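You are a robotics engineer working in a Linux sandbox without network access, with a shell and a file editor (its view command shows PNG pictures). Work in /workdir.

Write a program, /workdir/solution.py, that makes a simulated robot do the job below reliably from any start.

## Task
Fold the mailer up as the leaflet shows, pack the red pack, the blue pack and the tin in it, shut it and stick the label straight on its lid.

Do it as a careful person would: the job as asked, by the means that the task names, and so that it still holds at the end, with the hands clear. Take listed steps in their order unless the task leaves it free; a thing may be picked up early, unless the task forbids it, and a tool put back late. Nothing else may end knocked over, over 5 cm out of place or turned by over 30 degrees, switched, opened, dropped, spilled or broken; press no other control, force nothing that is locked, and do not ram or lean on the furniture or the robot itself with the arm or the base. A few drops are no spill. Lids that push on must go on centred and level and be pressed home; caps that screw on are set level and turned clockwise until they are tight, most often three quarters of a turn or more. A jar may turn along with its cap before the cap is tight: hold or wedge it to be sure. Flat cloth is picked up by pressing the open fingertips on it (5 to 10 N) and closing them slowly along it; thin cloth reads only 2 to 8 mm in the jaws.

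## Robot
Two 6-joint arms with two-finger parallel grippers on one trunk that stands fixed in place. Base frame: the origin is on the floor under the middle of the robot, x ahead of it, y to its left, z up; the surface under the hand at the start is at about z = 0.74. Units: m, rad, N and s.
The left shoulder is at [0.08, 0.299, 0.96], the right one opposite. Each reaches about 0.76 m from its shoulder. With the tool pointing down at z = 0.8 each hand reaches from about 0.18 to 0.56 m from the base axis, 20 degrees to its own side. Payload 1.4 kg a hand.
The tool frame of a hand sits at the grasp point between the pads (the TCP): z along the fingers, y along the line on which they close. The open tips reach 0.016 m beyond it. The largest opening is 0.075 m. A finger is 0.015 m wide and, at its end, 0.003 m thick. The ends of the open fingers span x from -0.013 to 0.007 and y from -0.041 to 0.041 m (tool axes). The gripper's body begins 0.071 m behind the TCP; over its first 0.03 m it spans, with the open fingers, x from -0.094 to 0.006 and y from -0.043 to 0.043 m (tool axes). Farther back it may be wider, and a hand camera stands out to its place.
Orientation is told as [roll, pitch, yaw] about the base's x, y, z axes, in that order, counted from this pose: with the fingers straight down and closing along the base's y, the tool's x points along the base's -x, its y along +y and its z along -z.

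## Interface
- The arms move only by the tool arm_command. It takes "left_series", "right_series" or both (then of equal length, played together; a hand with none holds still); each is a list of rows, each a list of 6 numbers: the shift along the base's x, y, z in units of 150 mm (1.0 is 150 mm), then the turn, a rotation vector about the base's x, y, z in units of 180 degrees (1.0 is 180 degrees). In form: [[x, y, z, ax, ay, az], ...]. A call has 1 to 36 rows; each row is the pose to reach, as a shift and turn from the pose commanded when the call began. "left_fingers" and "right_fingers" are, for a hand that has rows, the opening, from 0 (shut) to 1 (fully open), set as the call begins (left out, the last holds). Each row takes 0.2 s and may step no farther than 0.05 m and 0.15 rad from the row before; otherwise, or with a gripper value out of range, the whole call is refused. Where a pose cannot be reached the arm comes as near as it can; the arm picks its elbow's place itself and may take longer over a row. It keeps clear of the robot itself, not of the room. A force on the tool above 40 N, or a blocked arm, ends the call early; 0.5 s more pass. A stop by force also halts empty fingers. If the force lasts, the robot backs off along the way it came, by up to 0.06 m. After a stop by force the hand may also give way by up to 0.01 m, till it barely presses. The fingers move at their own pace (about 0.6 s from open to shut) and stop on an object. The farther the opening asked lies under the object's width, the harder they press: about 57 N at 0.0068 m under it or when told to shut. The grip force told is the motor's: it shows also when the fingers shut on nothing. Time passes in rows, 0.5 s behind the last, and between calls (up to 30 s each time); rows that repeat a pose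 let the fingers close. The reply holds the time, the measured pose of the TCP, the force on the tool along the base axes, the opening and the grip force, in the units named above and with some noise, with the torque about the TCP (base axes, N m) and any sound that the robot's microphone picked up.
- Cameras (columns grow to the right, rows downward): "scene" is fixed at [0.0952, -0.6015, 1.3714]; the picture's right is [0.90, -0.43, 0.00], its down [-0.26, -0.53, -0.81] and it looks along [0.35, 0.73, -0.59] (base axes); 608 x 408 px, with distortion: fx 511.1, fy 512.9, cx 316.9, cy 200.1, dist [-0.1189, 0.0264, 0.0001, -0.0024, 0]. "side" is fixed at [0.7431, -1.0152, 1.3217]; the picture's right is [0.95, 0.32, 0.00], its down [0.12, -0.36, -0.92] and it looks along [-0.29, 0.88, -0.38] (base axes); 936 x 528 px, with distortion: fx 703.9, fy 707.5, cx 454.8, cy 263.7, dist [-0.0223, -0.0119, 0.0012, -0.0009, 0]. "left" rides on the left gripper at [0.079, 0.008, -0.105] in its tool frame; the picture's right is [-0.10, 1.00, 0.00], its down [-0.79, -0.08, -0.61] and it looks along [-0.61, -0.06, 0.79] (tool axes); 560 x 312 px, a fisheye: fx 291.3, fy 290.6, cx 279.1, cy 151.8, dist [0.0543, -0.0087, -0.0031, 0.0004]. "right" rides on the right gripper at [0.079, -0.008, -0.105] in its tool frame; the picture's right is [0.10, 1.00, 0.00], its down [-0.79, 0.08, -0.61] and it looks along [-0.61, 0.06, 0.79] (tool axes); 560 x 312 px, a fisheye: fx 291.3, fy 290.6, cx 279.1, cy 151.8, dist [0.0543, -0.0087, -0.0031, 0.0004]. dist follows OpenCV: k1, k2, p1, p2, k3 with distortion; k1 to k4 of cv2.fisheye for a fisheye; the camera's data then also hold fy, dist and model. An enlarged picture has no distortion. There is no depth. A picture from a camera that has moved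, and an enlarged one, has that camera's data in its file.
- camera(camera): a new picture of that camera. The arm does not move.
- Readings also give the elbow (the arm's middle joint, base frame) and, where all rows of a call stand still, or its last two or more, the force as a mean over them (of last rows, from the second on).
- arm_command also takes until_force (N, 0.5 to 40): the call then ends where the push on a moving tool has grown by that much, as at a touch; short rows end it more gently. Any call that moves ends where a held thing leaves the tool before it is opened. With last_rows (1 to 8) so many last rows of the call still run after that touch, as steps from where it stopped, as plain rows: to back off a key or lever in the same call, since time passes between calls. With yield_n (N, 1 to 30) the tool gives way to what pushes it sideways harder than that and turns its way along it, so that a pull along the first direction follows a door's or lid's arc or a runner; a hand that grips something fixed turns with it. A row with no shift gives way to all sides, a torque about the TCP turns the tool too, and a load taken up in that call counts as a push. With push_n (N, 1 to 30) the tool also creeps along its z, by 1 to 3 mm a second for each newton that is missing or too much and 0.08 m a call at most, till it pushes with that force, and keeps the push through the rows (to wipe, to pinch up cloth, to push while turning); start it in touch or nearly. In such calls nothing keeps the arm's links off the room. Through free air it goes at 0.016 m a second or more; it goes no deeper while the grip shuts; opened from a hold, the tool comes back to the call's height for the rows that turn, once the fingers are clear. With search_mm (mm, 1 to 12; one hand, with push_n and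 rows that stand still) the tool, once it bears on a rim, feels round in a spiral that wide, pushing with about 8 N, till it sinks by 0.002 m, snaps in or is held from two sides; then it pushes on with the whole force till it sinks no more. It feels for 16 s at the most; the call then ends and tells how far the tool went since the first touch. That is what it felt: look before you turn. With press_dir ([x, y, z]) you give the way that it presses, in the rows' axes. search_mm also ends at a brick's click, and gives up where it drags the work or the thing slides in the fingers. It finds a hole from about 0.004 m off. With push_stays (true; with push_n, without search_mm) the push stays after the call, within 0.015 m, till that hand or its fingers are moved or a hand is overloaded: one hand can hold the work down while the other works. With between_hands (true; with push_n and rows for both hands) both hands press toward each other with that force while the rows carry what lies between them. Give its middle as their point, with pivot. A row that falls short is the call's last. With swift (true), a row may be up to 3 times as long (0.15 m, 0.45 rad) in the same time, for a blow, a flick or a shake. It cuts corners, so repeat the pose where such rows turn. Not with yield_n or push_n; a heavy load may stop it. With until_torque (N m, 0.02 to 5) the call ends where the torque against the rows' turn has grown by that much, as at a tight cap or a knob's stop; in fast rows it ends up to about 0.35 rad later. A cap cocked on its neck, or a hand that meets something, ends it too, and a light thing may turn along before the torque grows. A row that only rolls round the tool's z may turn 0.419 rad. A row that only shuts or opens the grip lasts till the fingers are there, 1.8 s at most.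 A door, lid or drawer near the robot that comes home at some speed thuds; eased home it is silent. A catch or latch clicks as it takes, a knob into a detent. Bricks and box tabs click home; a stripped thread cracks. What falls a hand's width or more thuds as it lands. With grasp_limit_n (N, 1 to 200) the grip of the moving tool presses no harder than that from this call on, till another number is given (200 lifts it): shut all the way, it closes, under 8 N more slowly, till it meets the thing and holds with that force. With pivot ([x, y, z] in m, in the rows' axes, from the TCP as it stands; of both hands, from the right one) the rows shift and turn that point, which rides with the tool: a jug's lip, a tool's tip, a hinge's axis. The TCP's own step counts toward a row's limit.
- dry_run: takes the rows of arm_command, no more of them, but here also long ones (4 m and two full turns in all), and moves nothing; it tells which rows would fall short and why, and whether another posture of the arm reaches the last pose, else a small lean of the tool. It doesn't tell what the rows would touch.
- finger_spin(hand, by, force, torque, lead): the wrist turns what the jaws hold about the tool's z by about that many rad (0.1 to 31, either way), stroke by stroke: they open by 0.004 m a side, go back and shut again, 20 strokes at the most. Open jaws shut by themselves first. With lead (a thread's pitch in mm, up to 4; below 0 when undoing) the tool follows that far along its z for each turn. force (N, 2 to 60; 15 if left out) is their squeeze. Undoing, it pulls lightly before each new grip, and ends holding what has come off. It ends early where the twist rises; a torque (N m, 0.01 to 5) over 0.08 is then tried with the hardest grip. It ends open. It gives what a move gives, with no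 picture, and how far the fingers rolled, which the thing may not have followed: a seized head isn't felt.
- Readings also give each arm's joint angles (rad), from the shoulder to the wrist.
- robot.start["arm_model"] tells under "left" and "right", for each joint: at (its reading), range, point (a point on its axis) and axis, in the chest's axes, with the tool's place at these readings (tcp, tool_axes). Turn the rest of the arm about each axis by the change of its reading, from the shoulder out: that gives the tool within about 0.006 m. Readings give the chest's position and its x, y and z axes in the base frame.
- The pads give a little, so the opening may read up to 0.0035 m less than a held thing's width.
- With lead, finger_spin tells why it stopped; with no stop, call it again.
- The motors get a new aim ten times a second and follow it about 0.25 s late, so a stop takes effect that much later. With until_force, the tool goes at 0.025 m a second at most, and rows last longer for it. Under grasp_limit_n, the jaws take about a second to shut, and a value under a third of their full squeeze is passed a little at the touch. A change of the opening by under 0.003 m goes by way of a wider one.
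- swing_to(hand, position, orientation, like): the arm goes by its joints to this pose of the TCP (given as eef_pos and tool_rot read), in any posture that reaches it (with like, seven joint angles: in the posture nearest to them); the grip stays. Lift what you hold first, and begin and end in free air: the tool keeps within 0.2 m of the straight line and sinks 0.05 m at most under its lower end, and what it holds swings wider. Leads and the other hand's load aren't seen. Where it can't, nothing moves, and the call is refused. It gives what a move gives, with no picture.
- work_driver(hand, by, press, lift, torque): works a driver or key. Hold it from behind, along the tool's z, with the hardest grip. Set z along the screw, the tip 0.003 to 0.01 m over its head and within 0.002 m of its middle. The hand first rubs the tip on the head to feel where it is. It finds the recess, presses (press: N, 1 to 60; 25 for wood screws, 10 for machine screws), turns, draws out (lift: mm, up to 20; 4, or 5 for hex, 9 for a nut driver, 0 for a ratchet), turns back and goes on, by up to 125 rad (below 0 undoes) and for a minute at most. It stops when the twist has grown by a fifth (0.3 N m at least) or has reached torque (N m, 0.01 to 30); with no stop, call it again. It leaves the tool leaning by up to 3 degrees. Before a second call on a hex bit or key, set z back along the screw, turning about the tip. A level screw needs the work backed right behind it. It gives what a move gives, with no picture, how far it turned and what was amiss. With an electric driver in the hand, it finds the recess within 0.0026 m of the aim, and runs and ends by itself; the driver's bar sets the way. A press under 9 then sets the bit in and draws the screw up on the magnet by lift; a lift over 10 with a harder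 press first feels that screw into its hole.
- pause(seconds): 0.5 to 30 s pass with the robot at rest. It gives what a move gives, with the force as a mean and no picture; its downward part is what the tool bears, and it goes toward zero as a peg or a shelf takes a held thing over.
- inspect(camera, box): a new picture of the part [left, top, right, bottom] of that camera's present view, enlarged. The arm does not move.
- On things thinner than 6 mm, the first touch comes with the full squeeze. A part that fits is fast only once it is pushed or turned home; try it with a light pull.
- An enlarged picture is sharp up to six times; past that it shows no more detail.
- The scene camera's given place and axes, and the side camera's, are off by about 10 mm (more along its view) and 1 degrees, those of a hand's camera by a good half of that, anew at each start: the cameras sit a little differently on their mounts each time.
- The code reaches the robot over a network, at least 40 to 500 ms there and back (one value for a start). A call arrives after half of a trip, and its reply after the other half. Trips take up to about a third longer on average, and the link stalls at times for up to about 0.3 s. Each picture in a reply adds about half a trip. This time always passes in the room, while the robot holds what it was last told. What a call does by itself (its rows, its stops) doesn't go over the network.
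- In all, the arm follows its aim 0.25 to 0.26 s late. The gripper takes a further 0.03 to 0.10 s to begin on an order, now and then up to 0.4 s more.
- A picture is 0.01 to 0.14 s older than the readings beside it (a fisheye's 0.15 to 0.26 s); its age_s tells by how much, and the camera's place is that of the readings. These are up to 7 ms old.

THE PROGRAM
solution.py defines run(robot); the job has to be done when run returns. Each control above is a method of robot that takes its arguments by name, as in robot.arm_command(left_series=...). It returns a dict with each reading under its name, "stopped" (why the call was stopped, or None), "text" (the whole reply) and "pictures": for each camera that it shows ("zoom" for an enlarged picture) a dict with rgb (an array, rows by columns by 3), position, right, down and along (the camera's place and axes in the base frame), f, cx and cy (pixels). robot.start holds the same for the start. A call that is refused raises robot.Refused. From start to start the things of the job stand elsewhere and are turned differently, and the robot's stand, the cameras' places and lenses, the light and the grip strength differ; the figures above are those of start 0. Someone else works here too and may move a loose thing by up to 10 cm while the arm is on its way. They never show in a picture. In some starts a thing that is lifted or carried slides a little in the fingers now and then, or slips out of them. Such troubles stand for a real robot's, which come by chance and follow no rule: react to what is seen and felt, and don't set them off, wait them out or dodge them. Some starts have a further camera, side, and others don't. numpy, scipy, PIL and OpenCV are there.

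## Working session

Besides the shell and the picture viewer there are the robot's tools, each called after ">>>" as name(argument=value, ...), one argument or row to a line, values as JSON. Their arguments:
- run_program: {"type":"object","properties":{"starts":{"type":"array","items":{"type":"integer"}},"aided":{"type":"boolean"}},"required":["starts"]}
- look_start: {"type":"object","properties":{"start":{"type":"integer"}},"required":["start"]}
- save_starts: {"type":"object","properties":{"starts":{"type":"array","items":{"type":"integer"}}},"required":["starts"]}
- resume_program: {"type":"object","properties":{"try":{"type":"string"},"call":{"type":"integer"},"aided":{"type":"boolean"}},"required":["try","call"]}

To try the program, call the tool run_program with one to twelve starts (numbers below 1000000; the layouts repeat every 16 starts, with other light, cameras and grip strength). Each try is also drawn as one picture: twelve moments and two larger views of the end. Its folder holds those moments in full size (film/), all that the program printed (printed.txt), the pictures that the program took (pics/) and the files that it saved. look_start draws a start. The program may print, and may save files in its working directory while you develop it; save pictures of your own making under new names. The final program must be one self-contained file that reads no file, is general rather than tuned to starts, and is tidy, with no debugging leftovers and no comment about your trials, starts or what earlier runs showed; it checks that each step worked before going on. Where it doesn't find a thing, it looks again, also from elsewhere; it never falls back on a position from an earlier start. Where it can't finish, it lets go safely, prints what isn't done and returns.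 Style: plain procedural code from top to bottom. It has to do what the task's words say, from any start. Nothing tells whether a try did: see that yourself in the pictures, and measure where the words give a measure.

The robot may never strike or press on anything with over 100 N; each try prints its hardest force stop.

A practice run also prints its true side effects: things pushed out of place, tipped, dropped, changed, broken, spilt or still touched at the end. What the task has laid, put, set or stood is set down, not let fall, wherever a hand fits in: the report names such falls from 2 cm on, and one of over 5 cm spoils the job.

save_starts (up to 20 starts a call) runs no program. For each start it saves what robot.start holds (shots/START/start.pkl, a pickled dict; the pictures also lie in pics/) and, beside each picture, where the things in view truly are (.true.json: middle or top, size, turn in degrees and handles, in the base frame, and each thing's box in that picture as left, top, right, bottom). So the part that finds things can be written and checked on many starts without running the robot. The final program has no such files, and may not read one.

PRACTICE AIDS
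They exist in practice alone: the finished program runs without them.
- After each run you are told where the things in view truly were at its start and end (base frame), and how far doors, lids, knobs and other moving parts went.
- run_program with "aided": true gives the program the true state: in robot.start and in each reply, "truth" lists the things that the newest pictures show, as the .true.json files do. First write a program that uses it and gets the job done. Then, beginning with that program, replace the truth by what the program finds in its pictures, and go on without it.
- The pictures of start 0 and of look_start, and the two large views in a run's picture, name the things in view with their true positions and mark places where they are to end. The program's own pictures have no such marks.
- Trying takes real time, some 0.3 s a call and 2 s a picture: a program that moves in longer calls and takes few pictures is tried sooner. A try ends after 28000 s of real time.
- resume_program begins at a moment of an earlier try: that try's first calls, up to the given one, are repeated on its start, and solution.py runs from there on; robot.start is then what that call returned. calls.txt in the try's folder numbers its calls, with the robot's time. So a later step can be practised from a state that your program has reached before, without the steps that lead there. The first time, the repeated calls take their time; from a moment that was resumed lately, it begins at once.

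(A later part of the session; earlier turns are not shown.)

>>> run_program(
  starts=[17,20],
  aided=true,
)

```text
start 17: the program ran to its end; ended at 200 s after 120 calls; force stops 0; side effects: none; picture: runs/076_start17/film.png
truly, at the start (base frame, m): mailer middle [0.291, -0.079, 0.741], turned -107.0 degrees; red pack middle [0.423, 0.197, 0.751], turned 165.0 degrees; mailer inside top [0.294, -0.08, 0.743], turned -107.0 degrees; blue pack middle [0.357, 0.346, 0.751], turned 80.0 degrees; tin middle [0.229, 0.23, 0.75], turned -37.0 degrees; label middle [0.417, -0.337, 0.815], turned -81.0 degrees; mailer back wall middle [0.372, -0.105, 0.741], turned to -0.0 degrees (shut 90.0, open 0.0); mailer right outer wall middle [0.253, -0.198, 0.741], turned to -0.0 degrees (shut 90.0, open 0.0); mailer right back ear middle [0.336, -0.216, 0.741], turned to 0.0 degrees (shut 90.0, open 0.0); mailer right wall top middle [0.244, -0.229, 0.741], turned to 0.0 degrees (shut 90.0, open 0.0); mailer front wall middle [0.209, -0.054, 0.741], turned to 0.0 degrees (shut 90.0, open 0.0); mailer right front ear middle [0.175, -0.166, 0.741], turned to -0.0 degrees (shut 90.0, open 0.0); mailer right inner wall middle [0.234, -0.26, 0.741], turned to 0.0 degrees (shut 90.0, open 0.0); mailer lid middle [0.452, -0.13, 0.741], turned to -0.0 degrees (shut 90.0, open 0.0); mailer right lid wing middle [0.422, -0.231, 0.741], turned to 0.0 degrees (shut 90.0, open 0.0); mailer left inner wall middle [0.347, 0.101, 0.741], turned to 0.0 degrees (shut 90.0, open 0.0)
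truly, at the end (base frame, m): mailer middle [0.291, -0.079, 0.741], turned -107.0 degrees; red pack middle [0.423, 0.197, 0.751], turned 165.0 degrees; mailer inside top [0.294, -0.08, 0.743], turned -107.0 degrees; blue pack middle [0.357, 0.346, 0.751], turned 80.0 degrees; tin middle [0.229, 0.23, 0.75], turned -37.0 degrees; label middle [0.417, -0.337, 0.815], turned -81.0 degrees; mailer left outer wall middle [0.328, 0.04, 0.741], turned to -0.0 degrees (shut 90.0, open 0.0); mailer left front ear middle [0.245, 0.058, 0.741], turned to -0.0 degrees (shut 90.0, open 0.0); mailer front wall middle [0.209, -0.054, 0.741], turned to 0.0 degrees (shut 90.0, open 0.0); mailer left wall top middle [0.338, 0.071, 0.741], turned to 0.0 degrees (shut 90.0, open 0.0); mailer left back ear middle [0.406, 0.008, 0.741], turned to 0.0 degrees (shut 90.0, open 0.0); mailer back wall middle [0.372, -0.105, 0.741], turned to -0.0 degrees (shut 90.0, open 0.0); mailer left inner wall middle [0.347, 0.101, 0.741], turned to 0.0 degrees (shut 90.0, open 0.0); mailer right outer wall middle [0.253, -0.198, 0.741], turned to -0.0 degrees (shut 90.0, open 0.0); mailer right front ear middle [0.175, -0.166, 0.741], turned to -0.0 degrees (shut 90.0, open 0.0); mailer left lid wing middle [0.485, -0.029, 0.741], turned to 0.0 degrees (shut 90.0, open 0.0)
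truly, parts that move: mailer back wall turns from 90 (shut) to 0 (open) degrees: -0 at the start, -0 to -0 on the way, -0 at the end; mailer right outer wall turns from 90 (shut) to 0 (open) degrees: -0 at the start, -0 to -0 on the way, -0 at the end; mailer right back ear turns from 90 (shut) to 0 (open) degrees: 0 at the start, 0 to 0 on the way, 0 at the end; mailer right wall top turns from 90 (shut) to 0 (open) degrees: 0 at the start, 0 to 0 on the way, 0 at the end; mailer front wall turns from 90 (shut) to 0 (open) degrees: 0 at the start, 0 to 0 on the way, 0 at the end; mailer right front ear turns from 90 (shut) to 0 (open) degrees: -0 at the start, -0 to -0 on the way, -0 at the end; mailer right inner wall turns from 90 (shut) to 0 (open) degrees: 0 at the start, 0 to 0 on the way, 0 at the end; mailer lid turns from 90 (shut) to 0 (open) degrees: -0 at the start, -0 to -0 on the way, -0 at the end
                                                                                                                                                                                                                                                                                                                                                                                                                                                                                                                                                                                                                                                                                                                                                                                                                                                                                                                                                                                                                                                                                                                                                                                                                                                                                                                                                                                                                                                                                                                                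                                                                                                                                                                                                                                                                                                                                                                                                                                                                                                                                                                                                                                                                                                                                                                                                                                                                                                                                                                                                                                                                  .

start 20: the program ran to its end; ended at 644 s after 323 calls; force stops 0; side effects: none; picture: runs/076_start20/film.png
truly, at the start (base frame, m): mailer middle [0.403, 0.15, 0.741], turned -118.0 degrees; red pack middle [0.367, 0.456, 0.751], turned -153.0 degrees; mailer inside top [0.406, 0.148, 0.743], turned -118.0 degrees; blue pack middle [0.494, 0.415, 0.751], turned 163.0 degrees; tin middle [0.589, 0.315, 0.75], turned 180.0 degrees; label middle [0.586, -0.268, 0.815], turned -81.0 degrees; mailer right front ear middle [0.273, 0.086, 0.741], turned to -0.0 degrees (shut 90.0, open 0.0); mailer right wall top middle [0.328, 0.011, 0.741], turned to 0.0 degrees (shut 90.0, open 0.0); mailer right inner wall middle [0.313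, -0.017, 0.741], turned to 0.0 degrees (shut 90.0, open 0.0); mailer left front ear middle [0.384, 0.293, 0.741], turned to -0.0 degrees (shut 90.0, open 0.0); mailer right outer wall middle [0.344, 0.04, 0.741], turned to -0.0 degrees (shut 90.0, open 0.0); mailer front wall middle [0.328, 0.19, 0.741], turned to 0.0 degrees (shut 90.0, open 0.0); mailer left outer wall middle [0.462, 0.26, 0.741], turned to -0.0 degrees (shut 90.0, open 0.0); mailer right back ear middle [0.422, 0.007, 0.741], turned to 0.0 degrees (shut 90.0, open 0.0); mailer left wall top middle [0.477, 0.288, 0.741], turned to 0.0 degrees (shut 90.0, open 0.0); mailer left inner wall middle [0.492, 0.316, 0.741], turned to 0.0 degrees (shut 90.0, open 0.0)
truly, at the end (base frame, m): mailer middle [0.363, -0.068, 0.742], turned 18.0 degrees; red pack middle [0.367, 0.456, 0.751], turned -153.0 degrees; mailer inside top [0.362, -0.064, 0.743], turned 18.0 degrees; blue pack middle [0.494, 0.415, 0.751], turned 163.0 degrees; tin middle [0.589, 0.315, 0.75], turned 180.0 degrees; label middle [0.586, -0.268, 0.815], turned -81.0 degrees; mailer tuck flap middle [0.34, 0.002, 0.934], turned to -0.2 degrees (shut 90.0, open 0.0); mailer left lid wing middle [0.241, -0.036, 0.854], turned to 0.4 degrees (shut 90.0, open 0.0); mailer lid middle [0.341, -0.003, 0.854], turned to 5.9 degrees (shut 90.0, open 0.0); mailer front wall middle [0.382, -0.126, 0.77], turned to 81.6 degrees (shut 90.0, open 0.0); red cord tip middle [0.427, -0.364, 0.746], turned -90.0 degrees; mailer left front ear middle [0.271, -0.163, 0.769], turned to -2.2 degrees (shut 90.0, open 0.0); mailer right lid wing middle [0.442, 0.029, 0.855], turned to 4.9 degrees (shut 90.0, open 0.0); red cord tip middle [0.427, -0.406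, 0.746], turned -90.0 degrees; mailer left back ear middle [0.232, -0.046, 0.769], turned to -2.1 degrees (shut 90.0, open 0.0); mailer right front ear middle [0.462, -0.073, 0.773], turned to 89.2 degrees (shut 90.0, open 0.0)
truly, parts that move: mailer right front ear turns from 90 (shut) to 0 (open) degrees: -0 at the start, -15 to 161.6 on the way, 89.2 at the end; mailer right wall top turns from 90 (shut) to 0 (open) degrees: 0 at the start, -0.2 to 74.7 on the way, 16.7 at the end; mailer right inner wall turns from 90 (shut) to 0 (open) degrees: 0 at the start, 0 to 112.4 on the way, 66.5 at the end; mailer left front ear turns from 90 (shut) to 0 (open) degrees: -0 at the start, -2.5 to 44 on the way, -2.2 at the end; mailer right outer wall turns from 90 (shut) to 0 (open) degrees: -0 at the start, -0.2 to 90.4 on the way, 40.4 at the end; mailer front wall turns from 90 (shut) to 0 (open) degrees: 0 at the start, 0 to 142.9 on the way, 81.6 at the end; mailer left outer wall turns from 90 (shut) to 0 (open) degrees: -0 at the start, -5.3 to 2.6 on the way, -0.1 at the end; mailer right back ear turns from 90 (shut) to 0 (open) degrees: 0 at the start, -15.8 to 132.8 on the way, 75.2 at the end
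                                                                                                                                                                                                                                                                                                                                                                                                                                                                                                                                                                                                                                                                                                                                                                                                                                                                                                                                                                                                                                                                                                                                                                                                                                                                                                                                                                                                                                                                                                                                                                                                                                                                                                                                                                                                                                                                                                                                                                                                                                                                                                                                                                                                                                                                                                                                                                                                                                                                                                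                                                                                                  .
```

```bash
cd /workdir; ./brief 076
```

```text
== 076_start17
44 53 35 110 168 31 33 21 Trouble:the left camera saw too little of the flat mailer; at survey call 26 l at [20.7 23.7 145.6] aim [22 24 145] F [-1 3 -1] r at [105.4 -290.5 218.1] aim [108 -287 218] F [1 1 0];22 172 34 28 162 229 43 25 Trouble:the left camera saw too little of the flat mailer; at survey call 57 l at [21.9 22.6 146.4] aim [22 24 145] F [-1 3 -1] r at [110.4 -288.1 217.3] aim [108 -287 218] F [-0 -0 0];23 48 33 27 190 228 42 28 Trouble:the left camera saw too little of the flat mailer; at survey call 88 l at [20.7 23 145.7] aim [22 24 145] F [-1 2 -0] r at [108.3 -288.3 218.4] aim [108 -287 218] F [-1 -0 -1];23 178 42 32 166 226 42 25 Trouble:the left camera saw too little of the flat mailer; at survey call 119 l at [19.6 23.1 144.2] aim [22 24 145] F [-1 1 -0] r at [108.3 -287.6 217.9] aim [108 -287 218] F [0 1 -0]; tight:;07:23;
== 076_start20
209 120 165 189 184 158 160 264 217 227 172 258 193 242 203 226 arms rms 0.83;<survey 53 95s>
gauge [13.84 1.45 -0.76]; seen label [-0.5 5.7 1.8];edge 0.30000000000000016 foot 0.8250000000000006; wall 0.5370000000000001 0.3061054;<find_wares 58 104s>
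 round left 37 [41.59 14.48 -28.8 ] [36.5 10 6 ];o72[1 -0.3 0.4] 0.98;o86[0.1 0 0.3] 0.98;o100[-0 -0.5 0.4] 0.98; back left 7 [37 10 2] [37 10 2] [37 10 2] [41 10 -6];o143[0.2 2.4 0.7] 0.98;<raise_wall_back 143 267s>
 front left 19 [40 10 -4] [39 10 12] [39 10 12] [39 10 12];o181[0.7 1.9 0.2] 0.98;<raise_wall_front 181 359s>
 side left 20 [38 10 12] [38 10 12];o190[2.3 2.5 -0.4] 0.98;o203[1.9 2.6 -0.1] 0.97; ear seen beR 0.35 0.19; ear seen feR 0.1 0.43;o212[2.1 2.6 -0.4] 0.98; ear seen beR 0.33 0.17; ear seen feR 0.27 0.1;<earsR 212 446s>
 [call 233] LEFT;o248[1.9 -3.3 0.8] 0.98;Trouble:the right wall did not lock; at side roll call 248 l at [-7.1 185.3 200.2] aim [-6 185 199] F [-1 -0 -1] r at [11.6 -180.8 198 ] aim [12 -181 199] F [-3 -0 -1];o253[2 -0.1 0.8] 0.98; side left 20 [39 10 13] [39 10 13];o262[2.6 -0.9 0.5] 0.97;o268[2.3 -0.3 0.3] 0.97;<earsR 268 540s>
o301[-21.7 -0 -23.6] 0.82;Trouble:the right wall did not lock; at side roll call 301 l at [352.4 79.4 200.4] aim [352 79 199] F [-0 -1 0] r at [20.8 -57.9 195.6] aim [20 -59 199] F [-1 1 0];o308[1.2 -1.8 0.6] 0.97; side left 11 [37 -7 108] [45 7 0]; [call 310] {left hand out of reach approached as far as the arm can:row 21 (row 21:the arm would meet the other arm; short by 0.022 m and 0; [call 311] {left hand out of reach approached as far as the arm can:"row 3 (row 3:the arm would meet the robots body; short by 0.008 m and ;Trouble:the left hand missed the card; at take call 313 l at [-52.2 68.4 64.5] aim [-54 44 27] F [-1 1 -0] r at [-191.8 33.2 196.8] aim [-192 32 199] F [-1 -2 -0]; [call 317] {left hand out of reach approached as far as the arm can:row 11 (row 11:joint 4 at its end (1 is at the shoulder); short by 0.01;o321[1.4 -2.7 0.7] 0.97; side left 11 [38 -7 108] [45 7 0];Trouble:the left hand cannot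 reach [0.35 -0.14 0.81]; at take call 321 l at [80.7 71.5 271.9] aim [181 10 199] F [-0 -0 0] r at [-191.9 35.9 195.4] aim [-192 35 197] F [0 -2 1]; [call 323] {left hand out of reach approached as far as the arm can:row 1 (row 1:joint 4 at its end (1 is at the shoulder); short by 0.022 ;<back_off 323 643s>
Not done:lock the right side lock the left side the wares fold the left wing fold the right wing shut the lid stick the label on press the l; tight:back first l/room=2 front first l/blue=8 front second l/blue pack=5 take l/pedestal=-15 take l/partner=-20;07:23;
```

```bash
cd /workdir && ls && wc -l src/* && ./brief 076
```

```text
all16
bak
brief
build
dev
devsol
last
last_pics
log
off
pics
runs
shots
solution.py
src
start0
sub.py
tmp
   414 src/a_core.py
   142 src/b_card.py
   157 src/c_calib.py
    72 src/d_shapes.py
   245 src/d_sight.py
   232 src/e_tools.py
    74 src/e_wares.py
   120 src/e_xplan.py
   204 src/f_fold.py
   196 src/g_sides.py
    82 src/h_pack.py
   141 src/i_shut.py
    94 src/j_label.py
    58 src/k_main.py
  2231 total
== 076_start17
44 53 35 110 168 31 33 21 Trouble:the left camera saw too little of the flat mailer; at survey call 26 l at [20.7 23.7 145.6] aim [22 24 145] F [-1 3 -1] r at [105.4 -290.5 218.1] aim [108 -287 218] F [1 1 0];22 172 34 28 162 229 43 25 Trouble:the left camera saw too little of the flat mailer; at survey call 57 l at [21.9 22.6 146.4] aim [22 24 145] F [-1 3 -1] r at [110.4 -288.1 217.3] aim [108 -287 218] F [-0 -0 0];23 48 33 27 190 228 42 28 Trouble:the left camera saw too little of the flat mailer; at survey call 88 l at [20.7 23 145.7] aim [22 24 145] F [-1 2 -0] r at [108.3 -288.3 218.4] aim [108 -287 218] F [-1 -0 -1];23 178 42 32 166 226 42 25 Trouble:the left camera saw too little of the flat mailer; at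 survey call 119 l at [19.6 23.1 144.2] aim [22 24 145] F [-1 1 -0] r at [108.3 -287.6 217.9] aim [108 -287 218] F [0 1 -0]; tight:;07:24;
== 076_start20
209 120 165 189 184 158 160 264 217 227 172 258 193 242 203 226 arms rms 0.83;<survey 53 95s>
gauge [13.84 1.45 -0.76]; seen label [-0.5 5.7 1.8];edge 0.30000000000000016 foot 0.8250000000000006; wall 0.5370000000000001 0.3061054;<find_wares 58 104s>
 round left 37 [41.59 14.48 -28.8 ] [36.5 10 6 ];o72[1 -0.3 0.4] 0.98;o86[0.1 0 0.3] 0.98;o100[-0 -0.5 0.4] 0.98; back left 7 [37 10 2] [37 10 2] [37 10 2] [41 10 -6];o143[0.2 2.4 0.7] 0.98;<raise_wall_back 143 267s>
 front left 19 [40 10 -4] [39 10 12] [39 10 12] [39 10 12];o181[0.7 1.9 0.2] 0.98;<raise_wall_front 181 359s>
 side left 20 [38 10 12] [38 10 12];o190[2.3 2.5 -0.4] 0.98;o203[1.9 2.6 -0.1] 0.97; ear seen beR 0.35 0.19; ear seen feR 0.1 0.43;o212[2.1 2.6 -0.4] 0.98; ear seen beR 0.33 0.17; ear seen feR 0.27 0.1;<earsR 212 446s>
 [call 233] LEFT;o248[1.9 -3.3 0.8] 0.98;Trouble:the right wall did not lock; at side roll call 248 l at [-7.1 185.3 200.2] aim [-6 185 199] F [-1 -0 -1] r at [11.6 -180.8 198 ] aim [12 -181 199] F [-3 -0 -1];o253[2 -0.1 0.8] 0.98; side left 20 [39 10 13] [39 10 13];o262[2.6 -0.9 0.5] 0.97;o268[2.3 -0.3 0.3] 0.97;<earsR 268 540s>
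o301[-21.7 -0 -23.6] 0.82;Trouble:the right wall did not lock; at side roll call 301 l at [352.4 79.4 200.4] aim [352 79 199] F [-0 -1 0] r at [20.8 -57.9 195.6] aim [20 -59 199] F [-1 1 0];o308[1.2 -1.8 0.6] 0.97; side left 11 [37 -7 108] [45 7 0]; [call 310] {left hand out of reach approached as far as the arm can:row 21 (row 21:the arm would meet the other arm; short by 0.022 m and 0; [call 311] {left hand out of reach approached as far as the arm can:"row 3 (row 3:the arm would meet the robots body; short by 0.008 m and ;Trouble:the left hand missed the card; at take call 313 l at [-52.2 68.4 64.5] aim [-54 44 27] F [-1 1 -0] r at [-191.8 33.2 196.8] aim [-192 32 199] F [-1 -2 -0]; [call 317] {left hand out of reach approached as far as the arm can:row 11 (row 11:joint 4 at its end (1 is at the shoulder); short by 0.01;o321[1.4 -2.7 0.7] 0.97; side left 11 [38 -7 108] [45 7 0];Trouble:the left hand cannot reach [0.35 -0.14 0.81]; at take call 321 l at [80.7 71.5 271.9] aim [181 10 199] F [-0 -0 0] r at [-191.9 35.9 195.4] aim [-192 35 197] F [0 -2 1]; [call 323] {left hand out of reach approached as far as the arm can:row 1 (row 1:joint 4 at its end (1 is at the shoulder); short by 0.022 ;<back_off 323 643s>
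Not done:lock the right side lock the left side the wares fold the left wing fold the right wing shut the lid stick the label on press the l; tight:back first l/room=2 front first l/blue=8 front second l/blue pack=5 take l/pedestal=-15 take l/partner=-20;07:24;
```

```bash
cd /workdir && cat src/a_core.py src/b_card.py
```

```text
"""Fold a roll-end mailer, pack it, shut it and label it."""
import re
from itertools import product

import cv2
import numpy as np
from scipy.optimize import least_squares
from scipy.spatial.transform import Rotation

HANDS = ('left', 'right')
SIZES = {'tin': (0.05, 0.05, 0.021), 'red pack': (0.082, 0.043, 0.023), 'blue pack': (0.082, 0.043, 0.023)}
WARES = tuple(SIZES)
TABLE = 0.74
FEEDER = 0.815                               # the height of the label on its feeder
CARD = np.float32([165, 131, 93])            # all pictures are balanced so that the card has this colour
HALF = 0.0015                                # half the card's thickness
DOWN = np.diag([-1.0, 1.0, -1.0])            # the tool's axes with the fingers straight down
UP = np.array([0.0, 0.0, 1.0])
JOINTS = [0, 1, 3, 4, 5, 6]                  # the readings that belong to real joints
TIP = np.array([0.0005, 0.0, 0.016])         # the middle of the fingers' ends, in the tool frame
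DEAD_BAND = np.radians([0.28, 0.7, 0.55, 0.45, 0.4, 0.35])
STIFFNESS = np.array([52, 75, 70, 21, 11, 10])   # of the joints, in N m per rad
S = {}                                       # all that is known of the robot and the scene


class Trouble(Exception):
    """A step that did not work."""


# ---------------------------------------------------------------- geometry

def turn(axis, degrees):
    return Rotation.from_rotvec(np.radians(degrees) * np.asarray(axis, float)).as_matrix()


def rx(degrees):
    return turn([1, 0, 0], degrees)


def ry(degrees):
    return turn([0, 1, 0], degrees)


def rz(degrees):
    return turn([0, 0, 1], degrees)


def pose(R, p):
    T = np.eye(4)
    T[:3, :3], T[:3, 3] = R, p
    return T


def shift(p):
    return pose(np.eye(3), p)


def inv(T):
    return pose(T[:3, :3].T, -T[:3, :3].T @ T[:3, 3])


def app(T, points):
    return np.asarray(points, float) @ T[:3, :3].T + T[:3, 3]


def unit(v):
    return np.asarray(v, float) / (np.linalg.norm(v, axis=-1, keepdims=True) + 1e-12)


def nudge(x, about):
    """A small shift x[:3] and turn x[3:] about a point."""
    R = Rotation.from_rotvec(x[3:]).as_matrix()
    return pose(R, about - R @ about + x[:3])


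def between(A, B):
    """The shift and the rotation vector that lead from pose(s) A to pose(s) B."""
    R = B[..., :3, :3] @ np.swapaxes(A[..., :3, :3], -1, -2)
    turns = Rotation.from_matrix(R.reshape(-1, 3, 3)).as_rotvec().reshape(R.shape[:-1])
    return np.concatenate([B[..., :3, 3] - A[..., :3, 3], turns], -1)


def blend(A, B, t):
    return nudge(t * between(A, B), A[:3, 3]) @ A


def heading(T):
    return np.degrees(np.arctan2(T[1, 0], T[0, 0]))


def wrap(degrees, period=360):
    return (degrees + period / 2) % period - period / 2


# ---------------------------------------------------------------- arms

def make_arm(start, hand):
    """The arm's model; its errors are zero until it is calibrated."""
    m, chest = start['arm_model'][hand], np.array(start['chest position'])
    axis = unit(np.array(m['axis'])[JOINTS])
    arm = dict(at=np.array(m['at'])[JOINTS], range=np.array(m['range'])[JOINTS], axis=axis,
               point=np.array(m['point'])[JOINTS] + chest, skew=np.array([np.cross(np.eye(3), a) for a in axis]),
               tcp=pose(Rotation.from_matrix(np.array(m['tool_axes']).T).as_matrix(), m['tcp'] + chest),
               base=np.eye(4), offset=np.zeros(6), sag=np.zeros(6), tip=shift(TIP), lead=np.zeros(6),
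               push=np.zeros(3), opening=0.075, load=np.zeros((0, 4)), adrift=False)
    arm['sent'] = read_pose(start, hand)
    arm['mount'] = arm['told mount'] = inv(arm['sent'] @ arm['tip']) @ camera_pose(start['pictures'][hand])
    arm['aim'] = arm['at'].copy()
    return arm


def read_pose(reply, hand):
    return pose(Rotation.from_euler('xyz', reply[hand + '_tool_rot']).as_matrix() @ DOWN, reply[hand + '_eef_pos'])


def chain(arm, q):
    """For joint angles (..., 6): the TCP pose, and each joint's axis and a point on it."""
    q = np.asarray(q)
    T = np.broadcast_to(np.eye(4), q.shape[:-1] + (4, 4))
    axes, points = [], []
    for i in range(6):
        a, K, p = (q[..., i] - arm['at'][i])[..., None, None], arm['skew'][i], arm['point'][i]
        axes.append(T[..., :3, :3] @ arm['axis'][i])
        points.append(T[..., :3, :3] @ p + T[..., :3, 3])
        step = np.zeros(T.shape)
        step[..., :3, :3] = np.eye(3) + np.sin(a) * K + (1 - np.cos(a)) * (K @ K)
        step[..., :3, 3], step[..., 3, 3] = p - step[..., :3, :3] @ p, 1
        T = T @ step
    return T @ arm['tcp'], np.stack(axes, -2), np.stack(points, -2)


def gravity_load(arm, q):
    """Roughly the torque that the arm's own weight puts on each joint."""
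    T, axes, p = chain(arm, q)
    wrist, grip = (T @ [-0.044, 0, -0.165, 1])[..., :3], (T @ [-0.04, 0, -0.095, 1])[..., :3]
    middles = np.stack([p[..., 0, :], (p[..., 1, :] + p[..., 2, :]) / 2, (p[..., 2, :] + p[..., 3, :]) / 2,
                        p[..., 4, :], wrist, grip], -2)
    beyond = np.triu(np.ones((6, 6))) * [0, 1.4, 1.0, 0.45, 0.4, 0.7]
    lever = beyond @ middles - beyond.sum(1)[:, None] * p
    return (np.cross(lever, [0, 0, -9.81]) * axes).sum(-1)


def tip_pose(arm, q):
    """Where the fingertips truly are at these joint readings."""
    return arm['base'] @ chain(arm, q + arm['offset'] + arm['sag'] * gravity_load(arm, q))[0] @ arm['tip']


def solve_chain(arm, goal, q, rounds=40):
    """Joint angles for TCP pose(s), and how far they fall short."""
    shape, goal = goal.shape[:-2], goal.reshape(-1, 4, 4)
    q, short = np.broadcast_to(q, shape + (6,)).reshape(-1, 6).copy(), np.ones(len(goal))
    weight = np.array([1, 1, 1, 0.2, 0.2, 0.2])
    low, high = arm['range'][:, 0] - 0.3, arm['range'][:, 1] + 0.3
    low[2] = 0.35
    for _ in range(rounds):
        busy = short > 5e-5
        if not busy.any():
            break
        T, axes, points = chain(arm, q[busy])
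        miss = between(T, goal[busy]) * weight
        Jt = np.concatenate([np.cross(axes, T[:, None, :3, 3] - points), axes], -1) * weight
        step = np.linalg.solve(Jt @ np.swapaxes(Jt, 1, 2) + 1e-4 * np.eye(6), Jt @ miss[..., None])[..., 0]
        q[busy] = np.clip(q[busy] + step * np.minimum(1, 0.4 / (np.abs(step).max(1, keepdims=True) + 1e-9)), low, high)
        short[busy] = np.linalg.norm(miss, axis=1)
    return q.reshape(shape + (6,)), short.reshape(shape)


def solve(hand, goal, q=None):
    """Joint readings that put the fingertips at the pose(s), and the room left to the joints' ends (rad)."""
    arm = S[hand]
    q, miss = solve_chain(arm, inv(arm['base']) @ np.asarray(goal) @ inv(arm['tip']),
                          np.array([0.5, 0.5, 1.7, 0.6, 1.57, 0.0]) if q is None else q)
    q = q - arm['offset'] - arm['sag'] * gravity_load(arm, q)
    room = np.minimum(np.minimum(q - arm['range'][:, 0], arm['range'][:, 1] - q).min(-1), q[..., 2] - 0.45)
    return q, np.where(miss < 1e-3, room, -0.5 - 10 * miss)


def joints(hand):
    """The present joint readings, sharpened by the finer reading of the tool's pose."""
    reply = S['reply']
    return solve_chain(S[hand], read_pose(reply, hand), np.array(reply[hand + '_joint angles'])[JOINTS], 3)[0]


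def where(hand):
    arm, q = S[hand], joints(hand)
    felt = np.array(S['reply'][hand + '_ft_force']) * arm['push'].any()
    return tip_pose(arm, q + 0.4 * arm['sag'] * joint_load(arm, q, felt))


def aimed(hand):
    return tip_pose(S[hand], S[hand]['aim'])


def send(commands, **options):
    play({h: list(chain(S[h], np.array(q))[0]) for h, q in commands.items()}, **options)


def anchor(hand, T):
    """Command a TCP pose outright; rows count from the last command, which is unknown after a call that ends early."""
    S['reply'] = S['robot'].swing_to(hand=hand, position=T[:3, 3].tolist(), like=S['reply'][hand + '_joint angles'],
                                     orientation=Rotation.from_matrix(T[:3, :3] @ DOWN).as_euler('xyz').tolist())
    S[hand].update(sent=T, adrift=False)


def give_up(hands, reason):
    for h in hands:
        S[h].update(sent=read_pose(S['reply'], h), adrift=True, aim=joints(h), lead=np.zeros(6), push=np.zeros(3))
    raise Trouble(reason)


def play_rows(rows, options):
    """One call. A hand whose last rows are just out of reach stays at the last one that is not."""
    call, series = dict(options), {h: [S[h]['sent'], *rows[h]] for h in rows}
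    for h in rows:
        call[h + '_series'] = (between(S[h]['sent'], rows[h]) / ([0.15] * 3 + [np.pi] * 3)).tolist()
        call[h + '_fingers'] = float(np.clip(S[h]['opening'] / 0.075, 0, 1))
    reply = S['reply'] = S['robot'].arm_command(**call)
    S['sounds'] += reply.get('heard') or ''
    for h, poses in series.items():
        S[h]['sent'] = poses[-1]
    for h, poses in series.items():
        notes = ' '.join(reply[key].split('(')[0] for key in reply if key.startswith(h + ' hand out of reach'))
        reached = poses[max(set(range(len(poses))) - set(map(int, re.findall(r'\d+', notes))))]
        if np.linalg.norm(between(reached, poses[-1]) / ([0.03] * 3 + [0.25] * 3)) > 1:
            give_up([h], f'the {h} hand fell short of {poses[-1][:3, 3].round(3)}')
        if reached is not poses[-1] and not reply['stopped']:
            try:
                anchor(h, reached)
            except S['robot'].Refused:
                S[h]['adrift'] = True
    return reply['stopped']


def play(poses, **options):
    """Play TCP poses, in rows that are short enough. A stop by force is Trouble; what slips is left to the caller."""
    series = {h: [S[h]['sent'], *poses[h]] for h in poses}
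    rows, count = {h: [] for h in series}, 0
    for i in range(len(next(iter(poses.values())))):
        steps = np.array([between(T[i], T[i + 1]) for T in series.values()])
        parts = 1 + int((np.linalg.norm(steps.reshape(-1, 2, 3), axis=2) / [0.049, 0.148]).max())
        count += parts
        for h, T in series.items():
            rows[h] += [blend(T[i], T[i + 1], (k + 1) / parts) for k in range(parts)]
    for first in range(0, count, 36):
        part = {h: np.array(rows[h][first:first + 36]) for h in rows}
        stopped = play_rows(part, options)
        if stopped and 'left the tool' not in stopped:
            give_up(HANDS, stopped)
        if stopped:
            rest = {h: rows.get(h, [S[h]['sent']] * count) for h in HANDS}
            for h in HANDS:
                S[h].update(sent=read_pose(S['reply'], h), adrift=True)
            first += np.max([np.linalg.norm(between(S[h]['sent'], part[h])[:, :3], axis=1) for h in rows], 0).argmin()
            return play({h: rest[h][first:] for h in HANDS}, **options)


def joint_load(arm, q, force):
    """The joint torques of a force at the fingertips."""
    T, axes, points = chain(arm, q)
    return np.cross(axes, app(T, TIP) - points) @ force


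def follow(tracks, pushes=None, wait=0, **options):
    """Run along joint tracks. Each command leads by the joint's dead band and by what it gives under the push."""
    commands = {}
    for h, track in tracks.items():
        arm, commands[h] = S[h], []
        for i in list(range(len(track))) + [-1] * wait:
            arm['lead'] = np.clip(arm['lead'] + 4 * (track[i] - arm['aim']), -DEAD_BAND, DEAD_BAND)
            arm['aim'], arm['push'] = track[i], pushes[h][i] if pushes else arm['push']
            q = arm['aim'] + arm['lead'] + joint_load(arm, arm['aim'], arm['push']) / STIFFNESS
            commands[h].append(np.clip(q, arm['range'][:, 0] + 0.003, arm['range'][:, 1] - 0.003))
    send(commands, **options)


def with_force(step):
    return step if isinstance(step, tuple) else (step, np.zeros(3))


def move(paths, speed=0.1, spin=0.6, **options):
    """Take the fingertips of one or both hands straight through lists of poses, or of (pose, force to push with)."""
    last = {h: (aimed(h), S[h]['push']) for h in paths}
    rows, pushes = {h: [] for h in paths}, {h: [] for h in paths}
    for i in range(max(map(len, paths.values()))):
        goal = {h: with_force(path[min(i, len(path) - 1)]) for h, path in paths.items()}
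        steps = np.array([np.r_[between(last[h][0], goal[h][0]), goal[h][1] - last[h][1]] for h in paths])
        count = 1 + int(5 * (np.linalg.norm(steps.reshape(-1, 3, 3), axis=2) / [speed, spin, 20]).max())
        for h in paths:
            rows[h] += [blend(last[h][0], goal[h][0], (k + 1) / count) for k in range(count)]
            pushes[h] += list(np.linspace(last[h][1], goal[h][1], count + 1)[1:])
        last = goal
    tracks = {}
    for h in paths:
        tracks[h], room = solve(h, rows[h], S[h]['aim'])
        if room.min() < -0.1:
            raise Trouble(f'the {h} hand cannot reach {rows[h][room.argmin()][:3, 3].round(3)}')
    follow(tracks, pushes, **options)


def settle(hands, within=0.0012, rounds=3):
    """In free air, correct the commands until the fingertips are where they are aimed."""
    for _ in range(rounds):
        commands = {}
        for h in hands:
            arm = S[h]
            if np.linalg.norm(between(where(h), aimed(h))[:3]) > within:
                miss = arm['aim'] - joints(h)
                pull = np.clip((arm['lead'] + miss) * np.sign(miss), 0.7 * DEAD_BAND, 3 * DEAD_BAND) * np.sign(miss)
                arm['lead'] = np.where(np.abs(miss) > 0.0015, pull, arm['lead'])
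                commands[h] = [np.clip(arm['aim'] + arm['lead'], arm['range'][:, 0] + 0.003, arm['range'][:, 1] - 0.003)]
        if not commands:
            break
        send(commands)


def fingers(openings, **options):
    for h, opening in openings.items():
        S[h]['opening'] = opening
    follow({h: [S[h]['aim']] for h in openings}, wait=2, **options)


# ---------------------------------------------------------------- cameras

def keep_still():
    S['reply'] = S['robot'].pause(seconds=0.5)


def camera_pose(picture):
    R = Rotation.from_matrix(np.array([picture['right'], picture['down'], picture['along']], float).T)
    return pose(R.as_matrix(), picture['position'])


def look(camera):
    """A new picture, with the camera's calibrated pose under 'pose'."""
    picture = S['robot'].camera(camera=camera)['pictures'][camera]
    picture['camera'] = camera
    picture['joints'] = {h: joints(h) for h in HANDS}
    picture['widths'] = {h: S['reply'][h + '_width'] for h in HANDS}
    if camera in HANDS:
        picture['pose'] = where(camera) @ S[camera]['mount']
    else:
        picture['pose'] = S['fixed'].setdefault(camera, camera_pose(picture))
    return picture


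def project(picture, points, C=None):
    X = app(inv(picture['pose'] if C is None else C), points)
    if picture.get('model') == 'fisheye':
        r = np.hypot(X[..., 0], X[..., 1]) + 1e-12
        t = np.arctan2(r, X[..., 2])
        scale = t * np.polyval(list(picture['dist'])[::-1] + [1], np.minimum(t * t, 2.5)) / r
        x, y = X[..., 0] * scale, X[..., 1] * scale
    else:
        k1, k2, p1, p2, k3 = picture.get('dist', np.zeros(5))
        x, y = X[..., 0] / np.maximum(X[..., 2], 1e-3), X[..., 1] / np.maximum(X[..., 2], 1e-3)
        r2 = np.minimum(x * x + y * y, 1.0)
        scale = 1 + r2 * (k1 + r2 * (k2 + r2 * k3))
        x, y = x * scale + 2 * p1 * x * y + p2 * (r2 + 2 * x * x), y * scale + p1 * (r2 + 2 * y * y) + 2 * p2 * x * y
    return np.stack([picture['f'] * x + picture['cx'], picture.get('fy', picture['f']) * y + picture['cy']], -1)


def in_view(picture, pixels, margin=3):
    return ((pixels > margin) & (pixels < np.array(picture['rgb'].shape[1::-1]) - 1 - margin)).all(-1)


def sample(image, pixels):
    pixels = pixels.astype(np.float32)
    return cv2.remap(image, pixels[..., 0], pixels[..., 1], cv2.INTER_LINEAR, borderMode=cv2.BORDER_REPLICATE)


def smooth(picture):
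    if 'smooth' not in picture:
        picture['smooth'] = cv2.GaussianBlur(picture['rgb'].astype(np.float32), (0, 0), 0.7)
    return picture['smooth']


def level_grid(low, high, cell, z):
    """Points of a level plane, with x along the rows and y along the columns."""
    x, y = np.meshgrid(np.arange(low[0], high[0], cell), np.arange(low[1], high[1], cell), indexing='ij')
    return np.stack([x, y, np.full(x.shape, z)], -1)


def unhidden(picture):
    """Where the robot does not stand in its own picture."""
    if 'unhidden' not in picture:
        mask = np.ones(picture['rgb'].shape[:2], np.uint8)
        for hand in HANDS:
            middles, radii = arm_balls(hand, picture['joints'][hand], picture['widths'][hand])
            local = app(inv(picture['pose']), middles)
            distances = np.linalg.norm(local, axis=1)
            ahead = (distances > radii + 0.03) & (local[:, 2] > 0.25 * distances)
            for pixel, size in zip(project(picture, middles[ahead]), ((1.1 * radii + 0.004) / distances)[ahead]):
                cv2.circle(mask, np.int32(pixel).tolist(), int(size * picture['f']) + 3, 0, -1)
        if picture['camera'] in HANDS:
            mask[int(project(picture, [0.005, 0, -0.056], S[picture['camera']]['mount'])[1]):] = 0
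        picture['unhidden'] = np.float32(cv2.morphologyEx(mask, cv2.MORPH_OPEN, np.ones((11, 11))))
    return picture['unhidden']


def plan_view(picture, grid):
    """The picture's balanced colours at a grid of points, and which of them it sees."""
    pixels = project(picture, grid)
    return (sample(smooth(picture), pixels) * S['gains'].get(picture['camera'], 1),
            in_view(picture, pixels) & (sample(unhidden(picture), pixels) > 0.5))


def mosaic(pictures, grid, measure):
    """A measure of colour at a grid of points, as a mean over the pictures in which near views count most."""
    total, weights = 0, 1e-9
    for picture in pictures:
        rgb, seen = plan_view(picture, grid)
        weight = seen / ((grid - picture['pose'][:3, 3]) ** 2).sum(-1) ** 2
        total, weights = total + weight * measure(rgb), weights + weight
    return np.float32(total / weights)
# ---------------------------------------------------------------- the mailer's shape
# Its frame: origin in the middle of the floor, u toward the lid, v to the left, w up.

def make_panels():
    """name: (parent, point on the crease, the crease's axis, outline), in mm on the flat blank."""
    def mirrored(half):
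        return half + [(u, -v) for u, v in half[::-1]]
    ear = [(59.5, 92.5), (111.5, 92.5), (110, 119), (96.3, 143.8), (63.5, 143.8), (59.5, 139.8)]
    inner = [(53.3, 160.5), (50.7, 215.2), (40, 215.2), (37.5, 218), (21.5, 218), (19, 215.2)]
    panels = {
        'floor': (None, (0, 0), (1, 0), mirrored([(56.5, 95.8), (-56.5, 95.8)])),
        'front': ('floor', (-56.5, 0), (0, 1),
                  mirrored([(-56.5, 92.5), (-113.8, 92.5), (-113.8, 10.3), (-106.5, 7.3), (-103.7, 2)])),
        'back': ('floor', (56.5, 0), (0, -1), mirrored([(114.3, 92.5), (56.5, 92.5)])),
        'lid': ('back', (114.3, 0), (0, -1), mirrored([(223.8, 84.3), (114.3, 84.3)])),
        'tuck': ('lid', (223.8, 0), (0, -1), mirrored([(275, 58), (272, 69), (264, 77), (253, 79.5), (223.8, 79.5)]))}
    for side, s in (('L', 1), ('R', -1)):
        for name, parent, v, shape in (
                ('front ear', 'front', 92.5, [(-u, v) for u, v in ear[::-1]]),
                ('back ear', 'back', 92.5, ear),
                ('outer', 'floor', 95.8, [(56, 95.8), (57.8, 99), (57.8, 153.8), (-57.8, 153.8), (-57.8, 99), (-56, 95.8)]),
                ('top', 'outer ' + side, 153.8, [(53.4, 153.8), (53.4, 160.5), (-53.4, 160.5), (-53.4, 153.8)]),
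                ('inner', 'top ' + side, 160.5, inner + [(-u, v) for u, v in inner[::-1]]),
                ('wing', 'lid', 84.3, [(216.5, 84.3), (199, 132.5), (162.5, 132.5), (143, 120), (131, 110.5),
                                       (123, 101.5), (119, 93), (117, 84.3)])):
            panels[name + ' ' + side] = (parent, (0, s * v), (s, 0), [(a, s * b) for a, b in shape][::s])
    return panels


PANELS = make_panels()


def make_rim(step=4):
    """Points along all panels' outlines: place, outward normal, panel, and whether it is the blank's outer edge."""
    shapes = [np.float32(panel[3]) for panel in PANELS.values()]
    rim = []
    for index, shape in enumerate(shapes):
        for a, b in zip(shape, np.roll(shape, -1, 0)):
            count, normal = int(np.linalg.norm(b - a) / step), unit([b[1] - a[1], a[0] - b[0]])
            for k in range(count):
                p = a + (k + 0.5) / count * (b - a)
                free = all(cv2.pointPolygonTest(other, (p + 3.5 * normal).tolist(), False) < 0 for other in shapes)
                rim.append((np.append(p, 0) / 1000, np.append(normal, 0), index, free))
    return [np.array(column) for column in zip(*rim)]


RIM, RIM_NORMAL, RIM_PANEL, RIM_FREE = make_rim()


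def lying(x, y, degrees):
    """The pose(s) of the mailer on the table."""
    T, cos, sin = np.tile(shift([0, 0, TABLE + HALF]), np.shape(x) + (1, 1)), np.cos(np.radians(degrees)), np.sin(np.radians(degrees))
    T[..., 0, 0], T[..., 0, 1], T[..., 0, 3], T[..., 1, 0], T[..., 1, 1], T[..., 1, 3] = cos, -sin, x, sin, cos, y
    return T


def spot_of(T):
    return np.array([T[0, 3], T[1, 3], heading(T)])


def panel_frames(box, angles):
    """For each panel, the motion that takes it from the flat blank to its place."""
    frames = {'floor': box}
    for name, (parent, point, axis, _) in list(PANELS.items())[1:]:
        fold = np.radians(angles.get(name, 0)) * np.array([0, 0, 0, *axis, 0])
        frames[name] = frames[parent] @ nudge(fold, np.array([*point, 0]) / 1000)
    return frames


# ---------------------------------------------------------------- finding the blank

def brownness(rgb):
    return np.log((rgb[..., 0] + 8) / (rgb[..., 2] + 8))


def best_match(image, grid, angles, reach, weights_of):
    """The pose at which a pattern fits a plan view best, and its score.

    The pattern's weights are made with a function that paints outlines (in mm)."""
    cell, best = grid[1, 0, 0] - grid[0, 0, 0], (np.eye(4), -np.inf)
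    half = int(reach / cell)
    for angle in angles:
        def paint(*outlines):
            stencil = np.zeros((2 * half + 1, 2 * half + 1), np.float32)
            for outline in outlines:
                corners = np.array(outline) @ rz(angle)[:2, :2].T / 1000 / cell + half
                cv2.fillPoly(stencil, [np.int32(corners[:, ::-1] * 16)], 1.0, shift=4)
            return stencil
        score = cv2.filter2D(np.float32(image), -1, weights_of(paint), borderType=cv2.BORDER_CONSTANT)
        if score.max() > best[1]:
            best = pose(rz(angle), grid[np.unravel_index(score.argmax(), score.shape)]), score.max()
    return best


def match_blank(picture):
    """The blank's rough pose, from the brown patch that it makes on the table, and the share of it that is seen."""
    grid = level_grid((0.0, -0.6), (1.0, 0.6), 0.005, TABLE + HALF)
    rgb, seen = plan_view(picture, grid)
    hue = (rgb[..., 1] - rgb[..., 2]) / np.maximum(rgb[..., 0] - rgb[..., 2], 1)
    brown = brownness(rgb)
    plain = np.percentile(brown[seen & (rgb[..., 1] > 90)], 40)
    card = np.clip((brown - plain - 0.15) / 0.15, 0, 1) * (hue > 0.25) * (hue < 0.85)

    def weights(paint):
        stencil = paint(*(panel[3] for panel in PANELS.values()))
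        return (2 * stencil - cv2.dilate(stencil, np.ones((9, 9)))) / stencil.sum()
    return best_match(np.where(seen, card, 0.4), grid, range(0, 360, 3), 0.3, weights)


def blank_edges(picture, C, box, reach):
    """Points of the flat blank's outline, the pixels where the picture shows them, and the edge's normals there."""
    points, outward = app(box, RIM[RIM_FREE]), RIM_NORMAL[RIM_FREE] @ box[:3, :3].T
    points[:, 2] -= HALF * np.sign(((C[:3, 3] - points) * outward).sum(1))
    pixels = project(picture, points, C)
    along = project(picture, points + 1e-3 * np.cross([0, 0, 1], outward), C) - pixels
    normals = unit(along[:, ::-1] * [-1, 1])
    steps = np.arange(-reach - 6, reach + 6.1, 0.5)
    profile = sample(smooth(picture), pixels[:, None] + steps[:, None] * normals[:, None])
    brown, rise = brownness(profile), np.gradient(profile[..., 2], axis=1)[:, 12:-12]
    score = rise * np.clip((brown[:, :-24] - brown[:, 20:-4] - 0.08) / 0.1, 0, 1)
    i, k = np.arange(len(score)), np.clip(score.argmax(1), 1, score.shape[1] - 2)
    before, peak, after = rise[i, k - 1], rise[i, k], rise[i, k + 1]
    found = steps[12 + k] + np.clip(0.25 * (before - after) / (before - 2 * peak + after - 1e-6), -0.5, 0.5)
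    hits = pixels + found[:, None] * normals
    good = (score[i, k] > 2.0) & in_view(picture, hits)
    return points[good], hits[good], normals[good]


def sight_blank(picture, box, reaches):
    """The camera pose from which a blank at 'box' looks as in this picture, the fit's weights, and its support."""
    start, x = picture['pose'], np.zeros(6)
    for reach in reaches:
        points, hits, normals = blank_edges(picture, nudge(x, start[:3, 3]) @ start, box, reach)

        def misses(x):
            off = project(picture, points, nudge(x, start[:3, 3]) @ start) - hits
            return np.r_[(off * normals).sum(1), x * reach / ([0.1] * 3 + [0.4] * 3)]
        fit = least_squares(misses, x, loss='cauchy', f_scale=reach / 5, x_scale=[0.001] * 3 + [0.005] * 3, max_nfev=12)
        x = fit.x
    weights = np.linalg.cholesky(np.linalg.inv(np.linalg.inv(fit.jac.T @ fit.jac + np.eye(6))
                                               + np.diag([0.0005] * 3 + [0.0015] * 3) ** 2)).T
    return nudge(x, start[:3, 3]) @ start, weights, int((np.abs(fit.fun[:-6]) < 0.6).sum())
```

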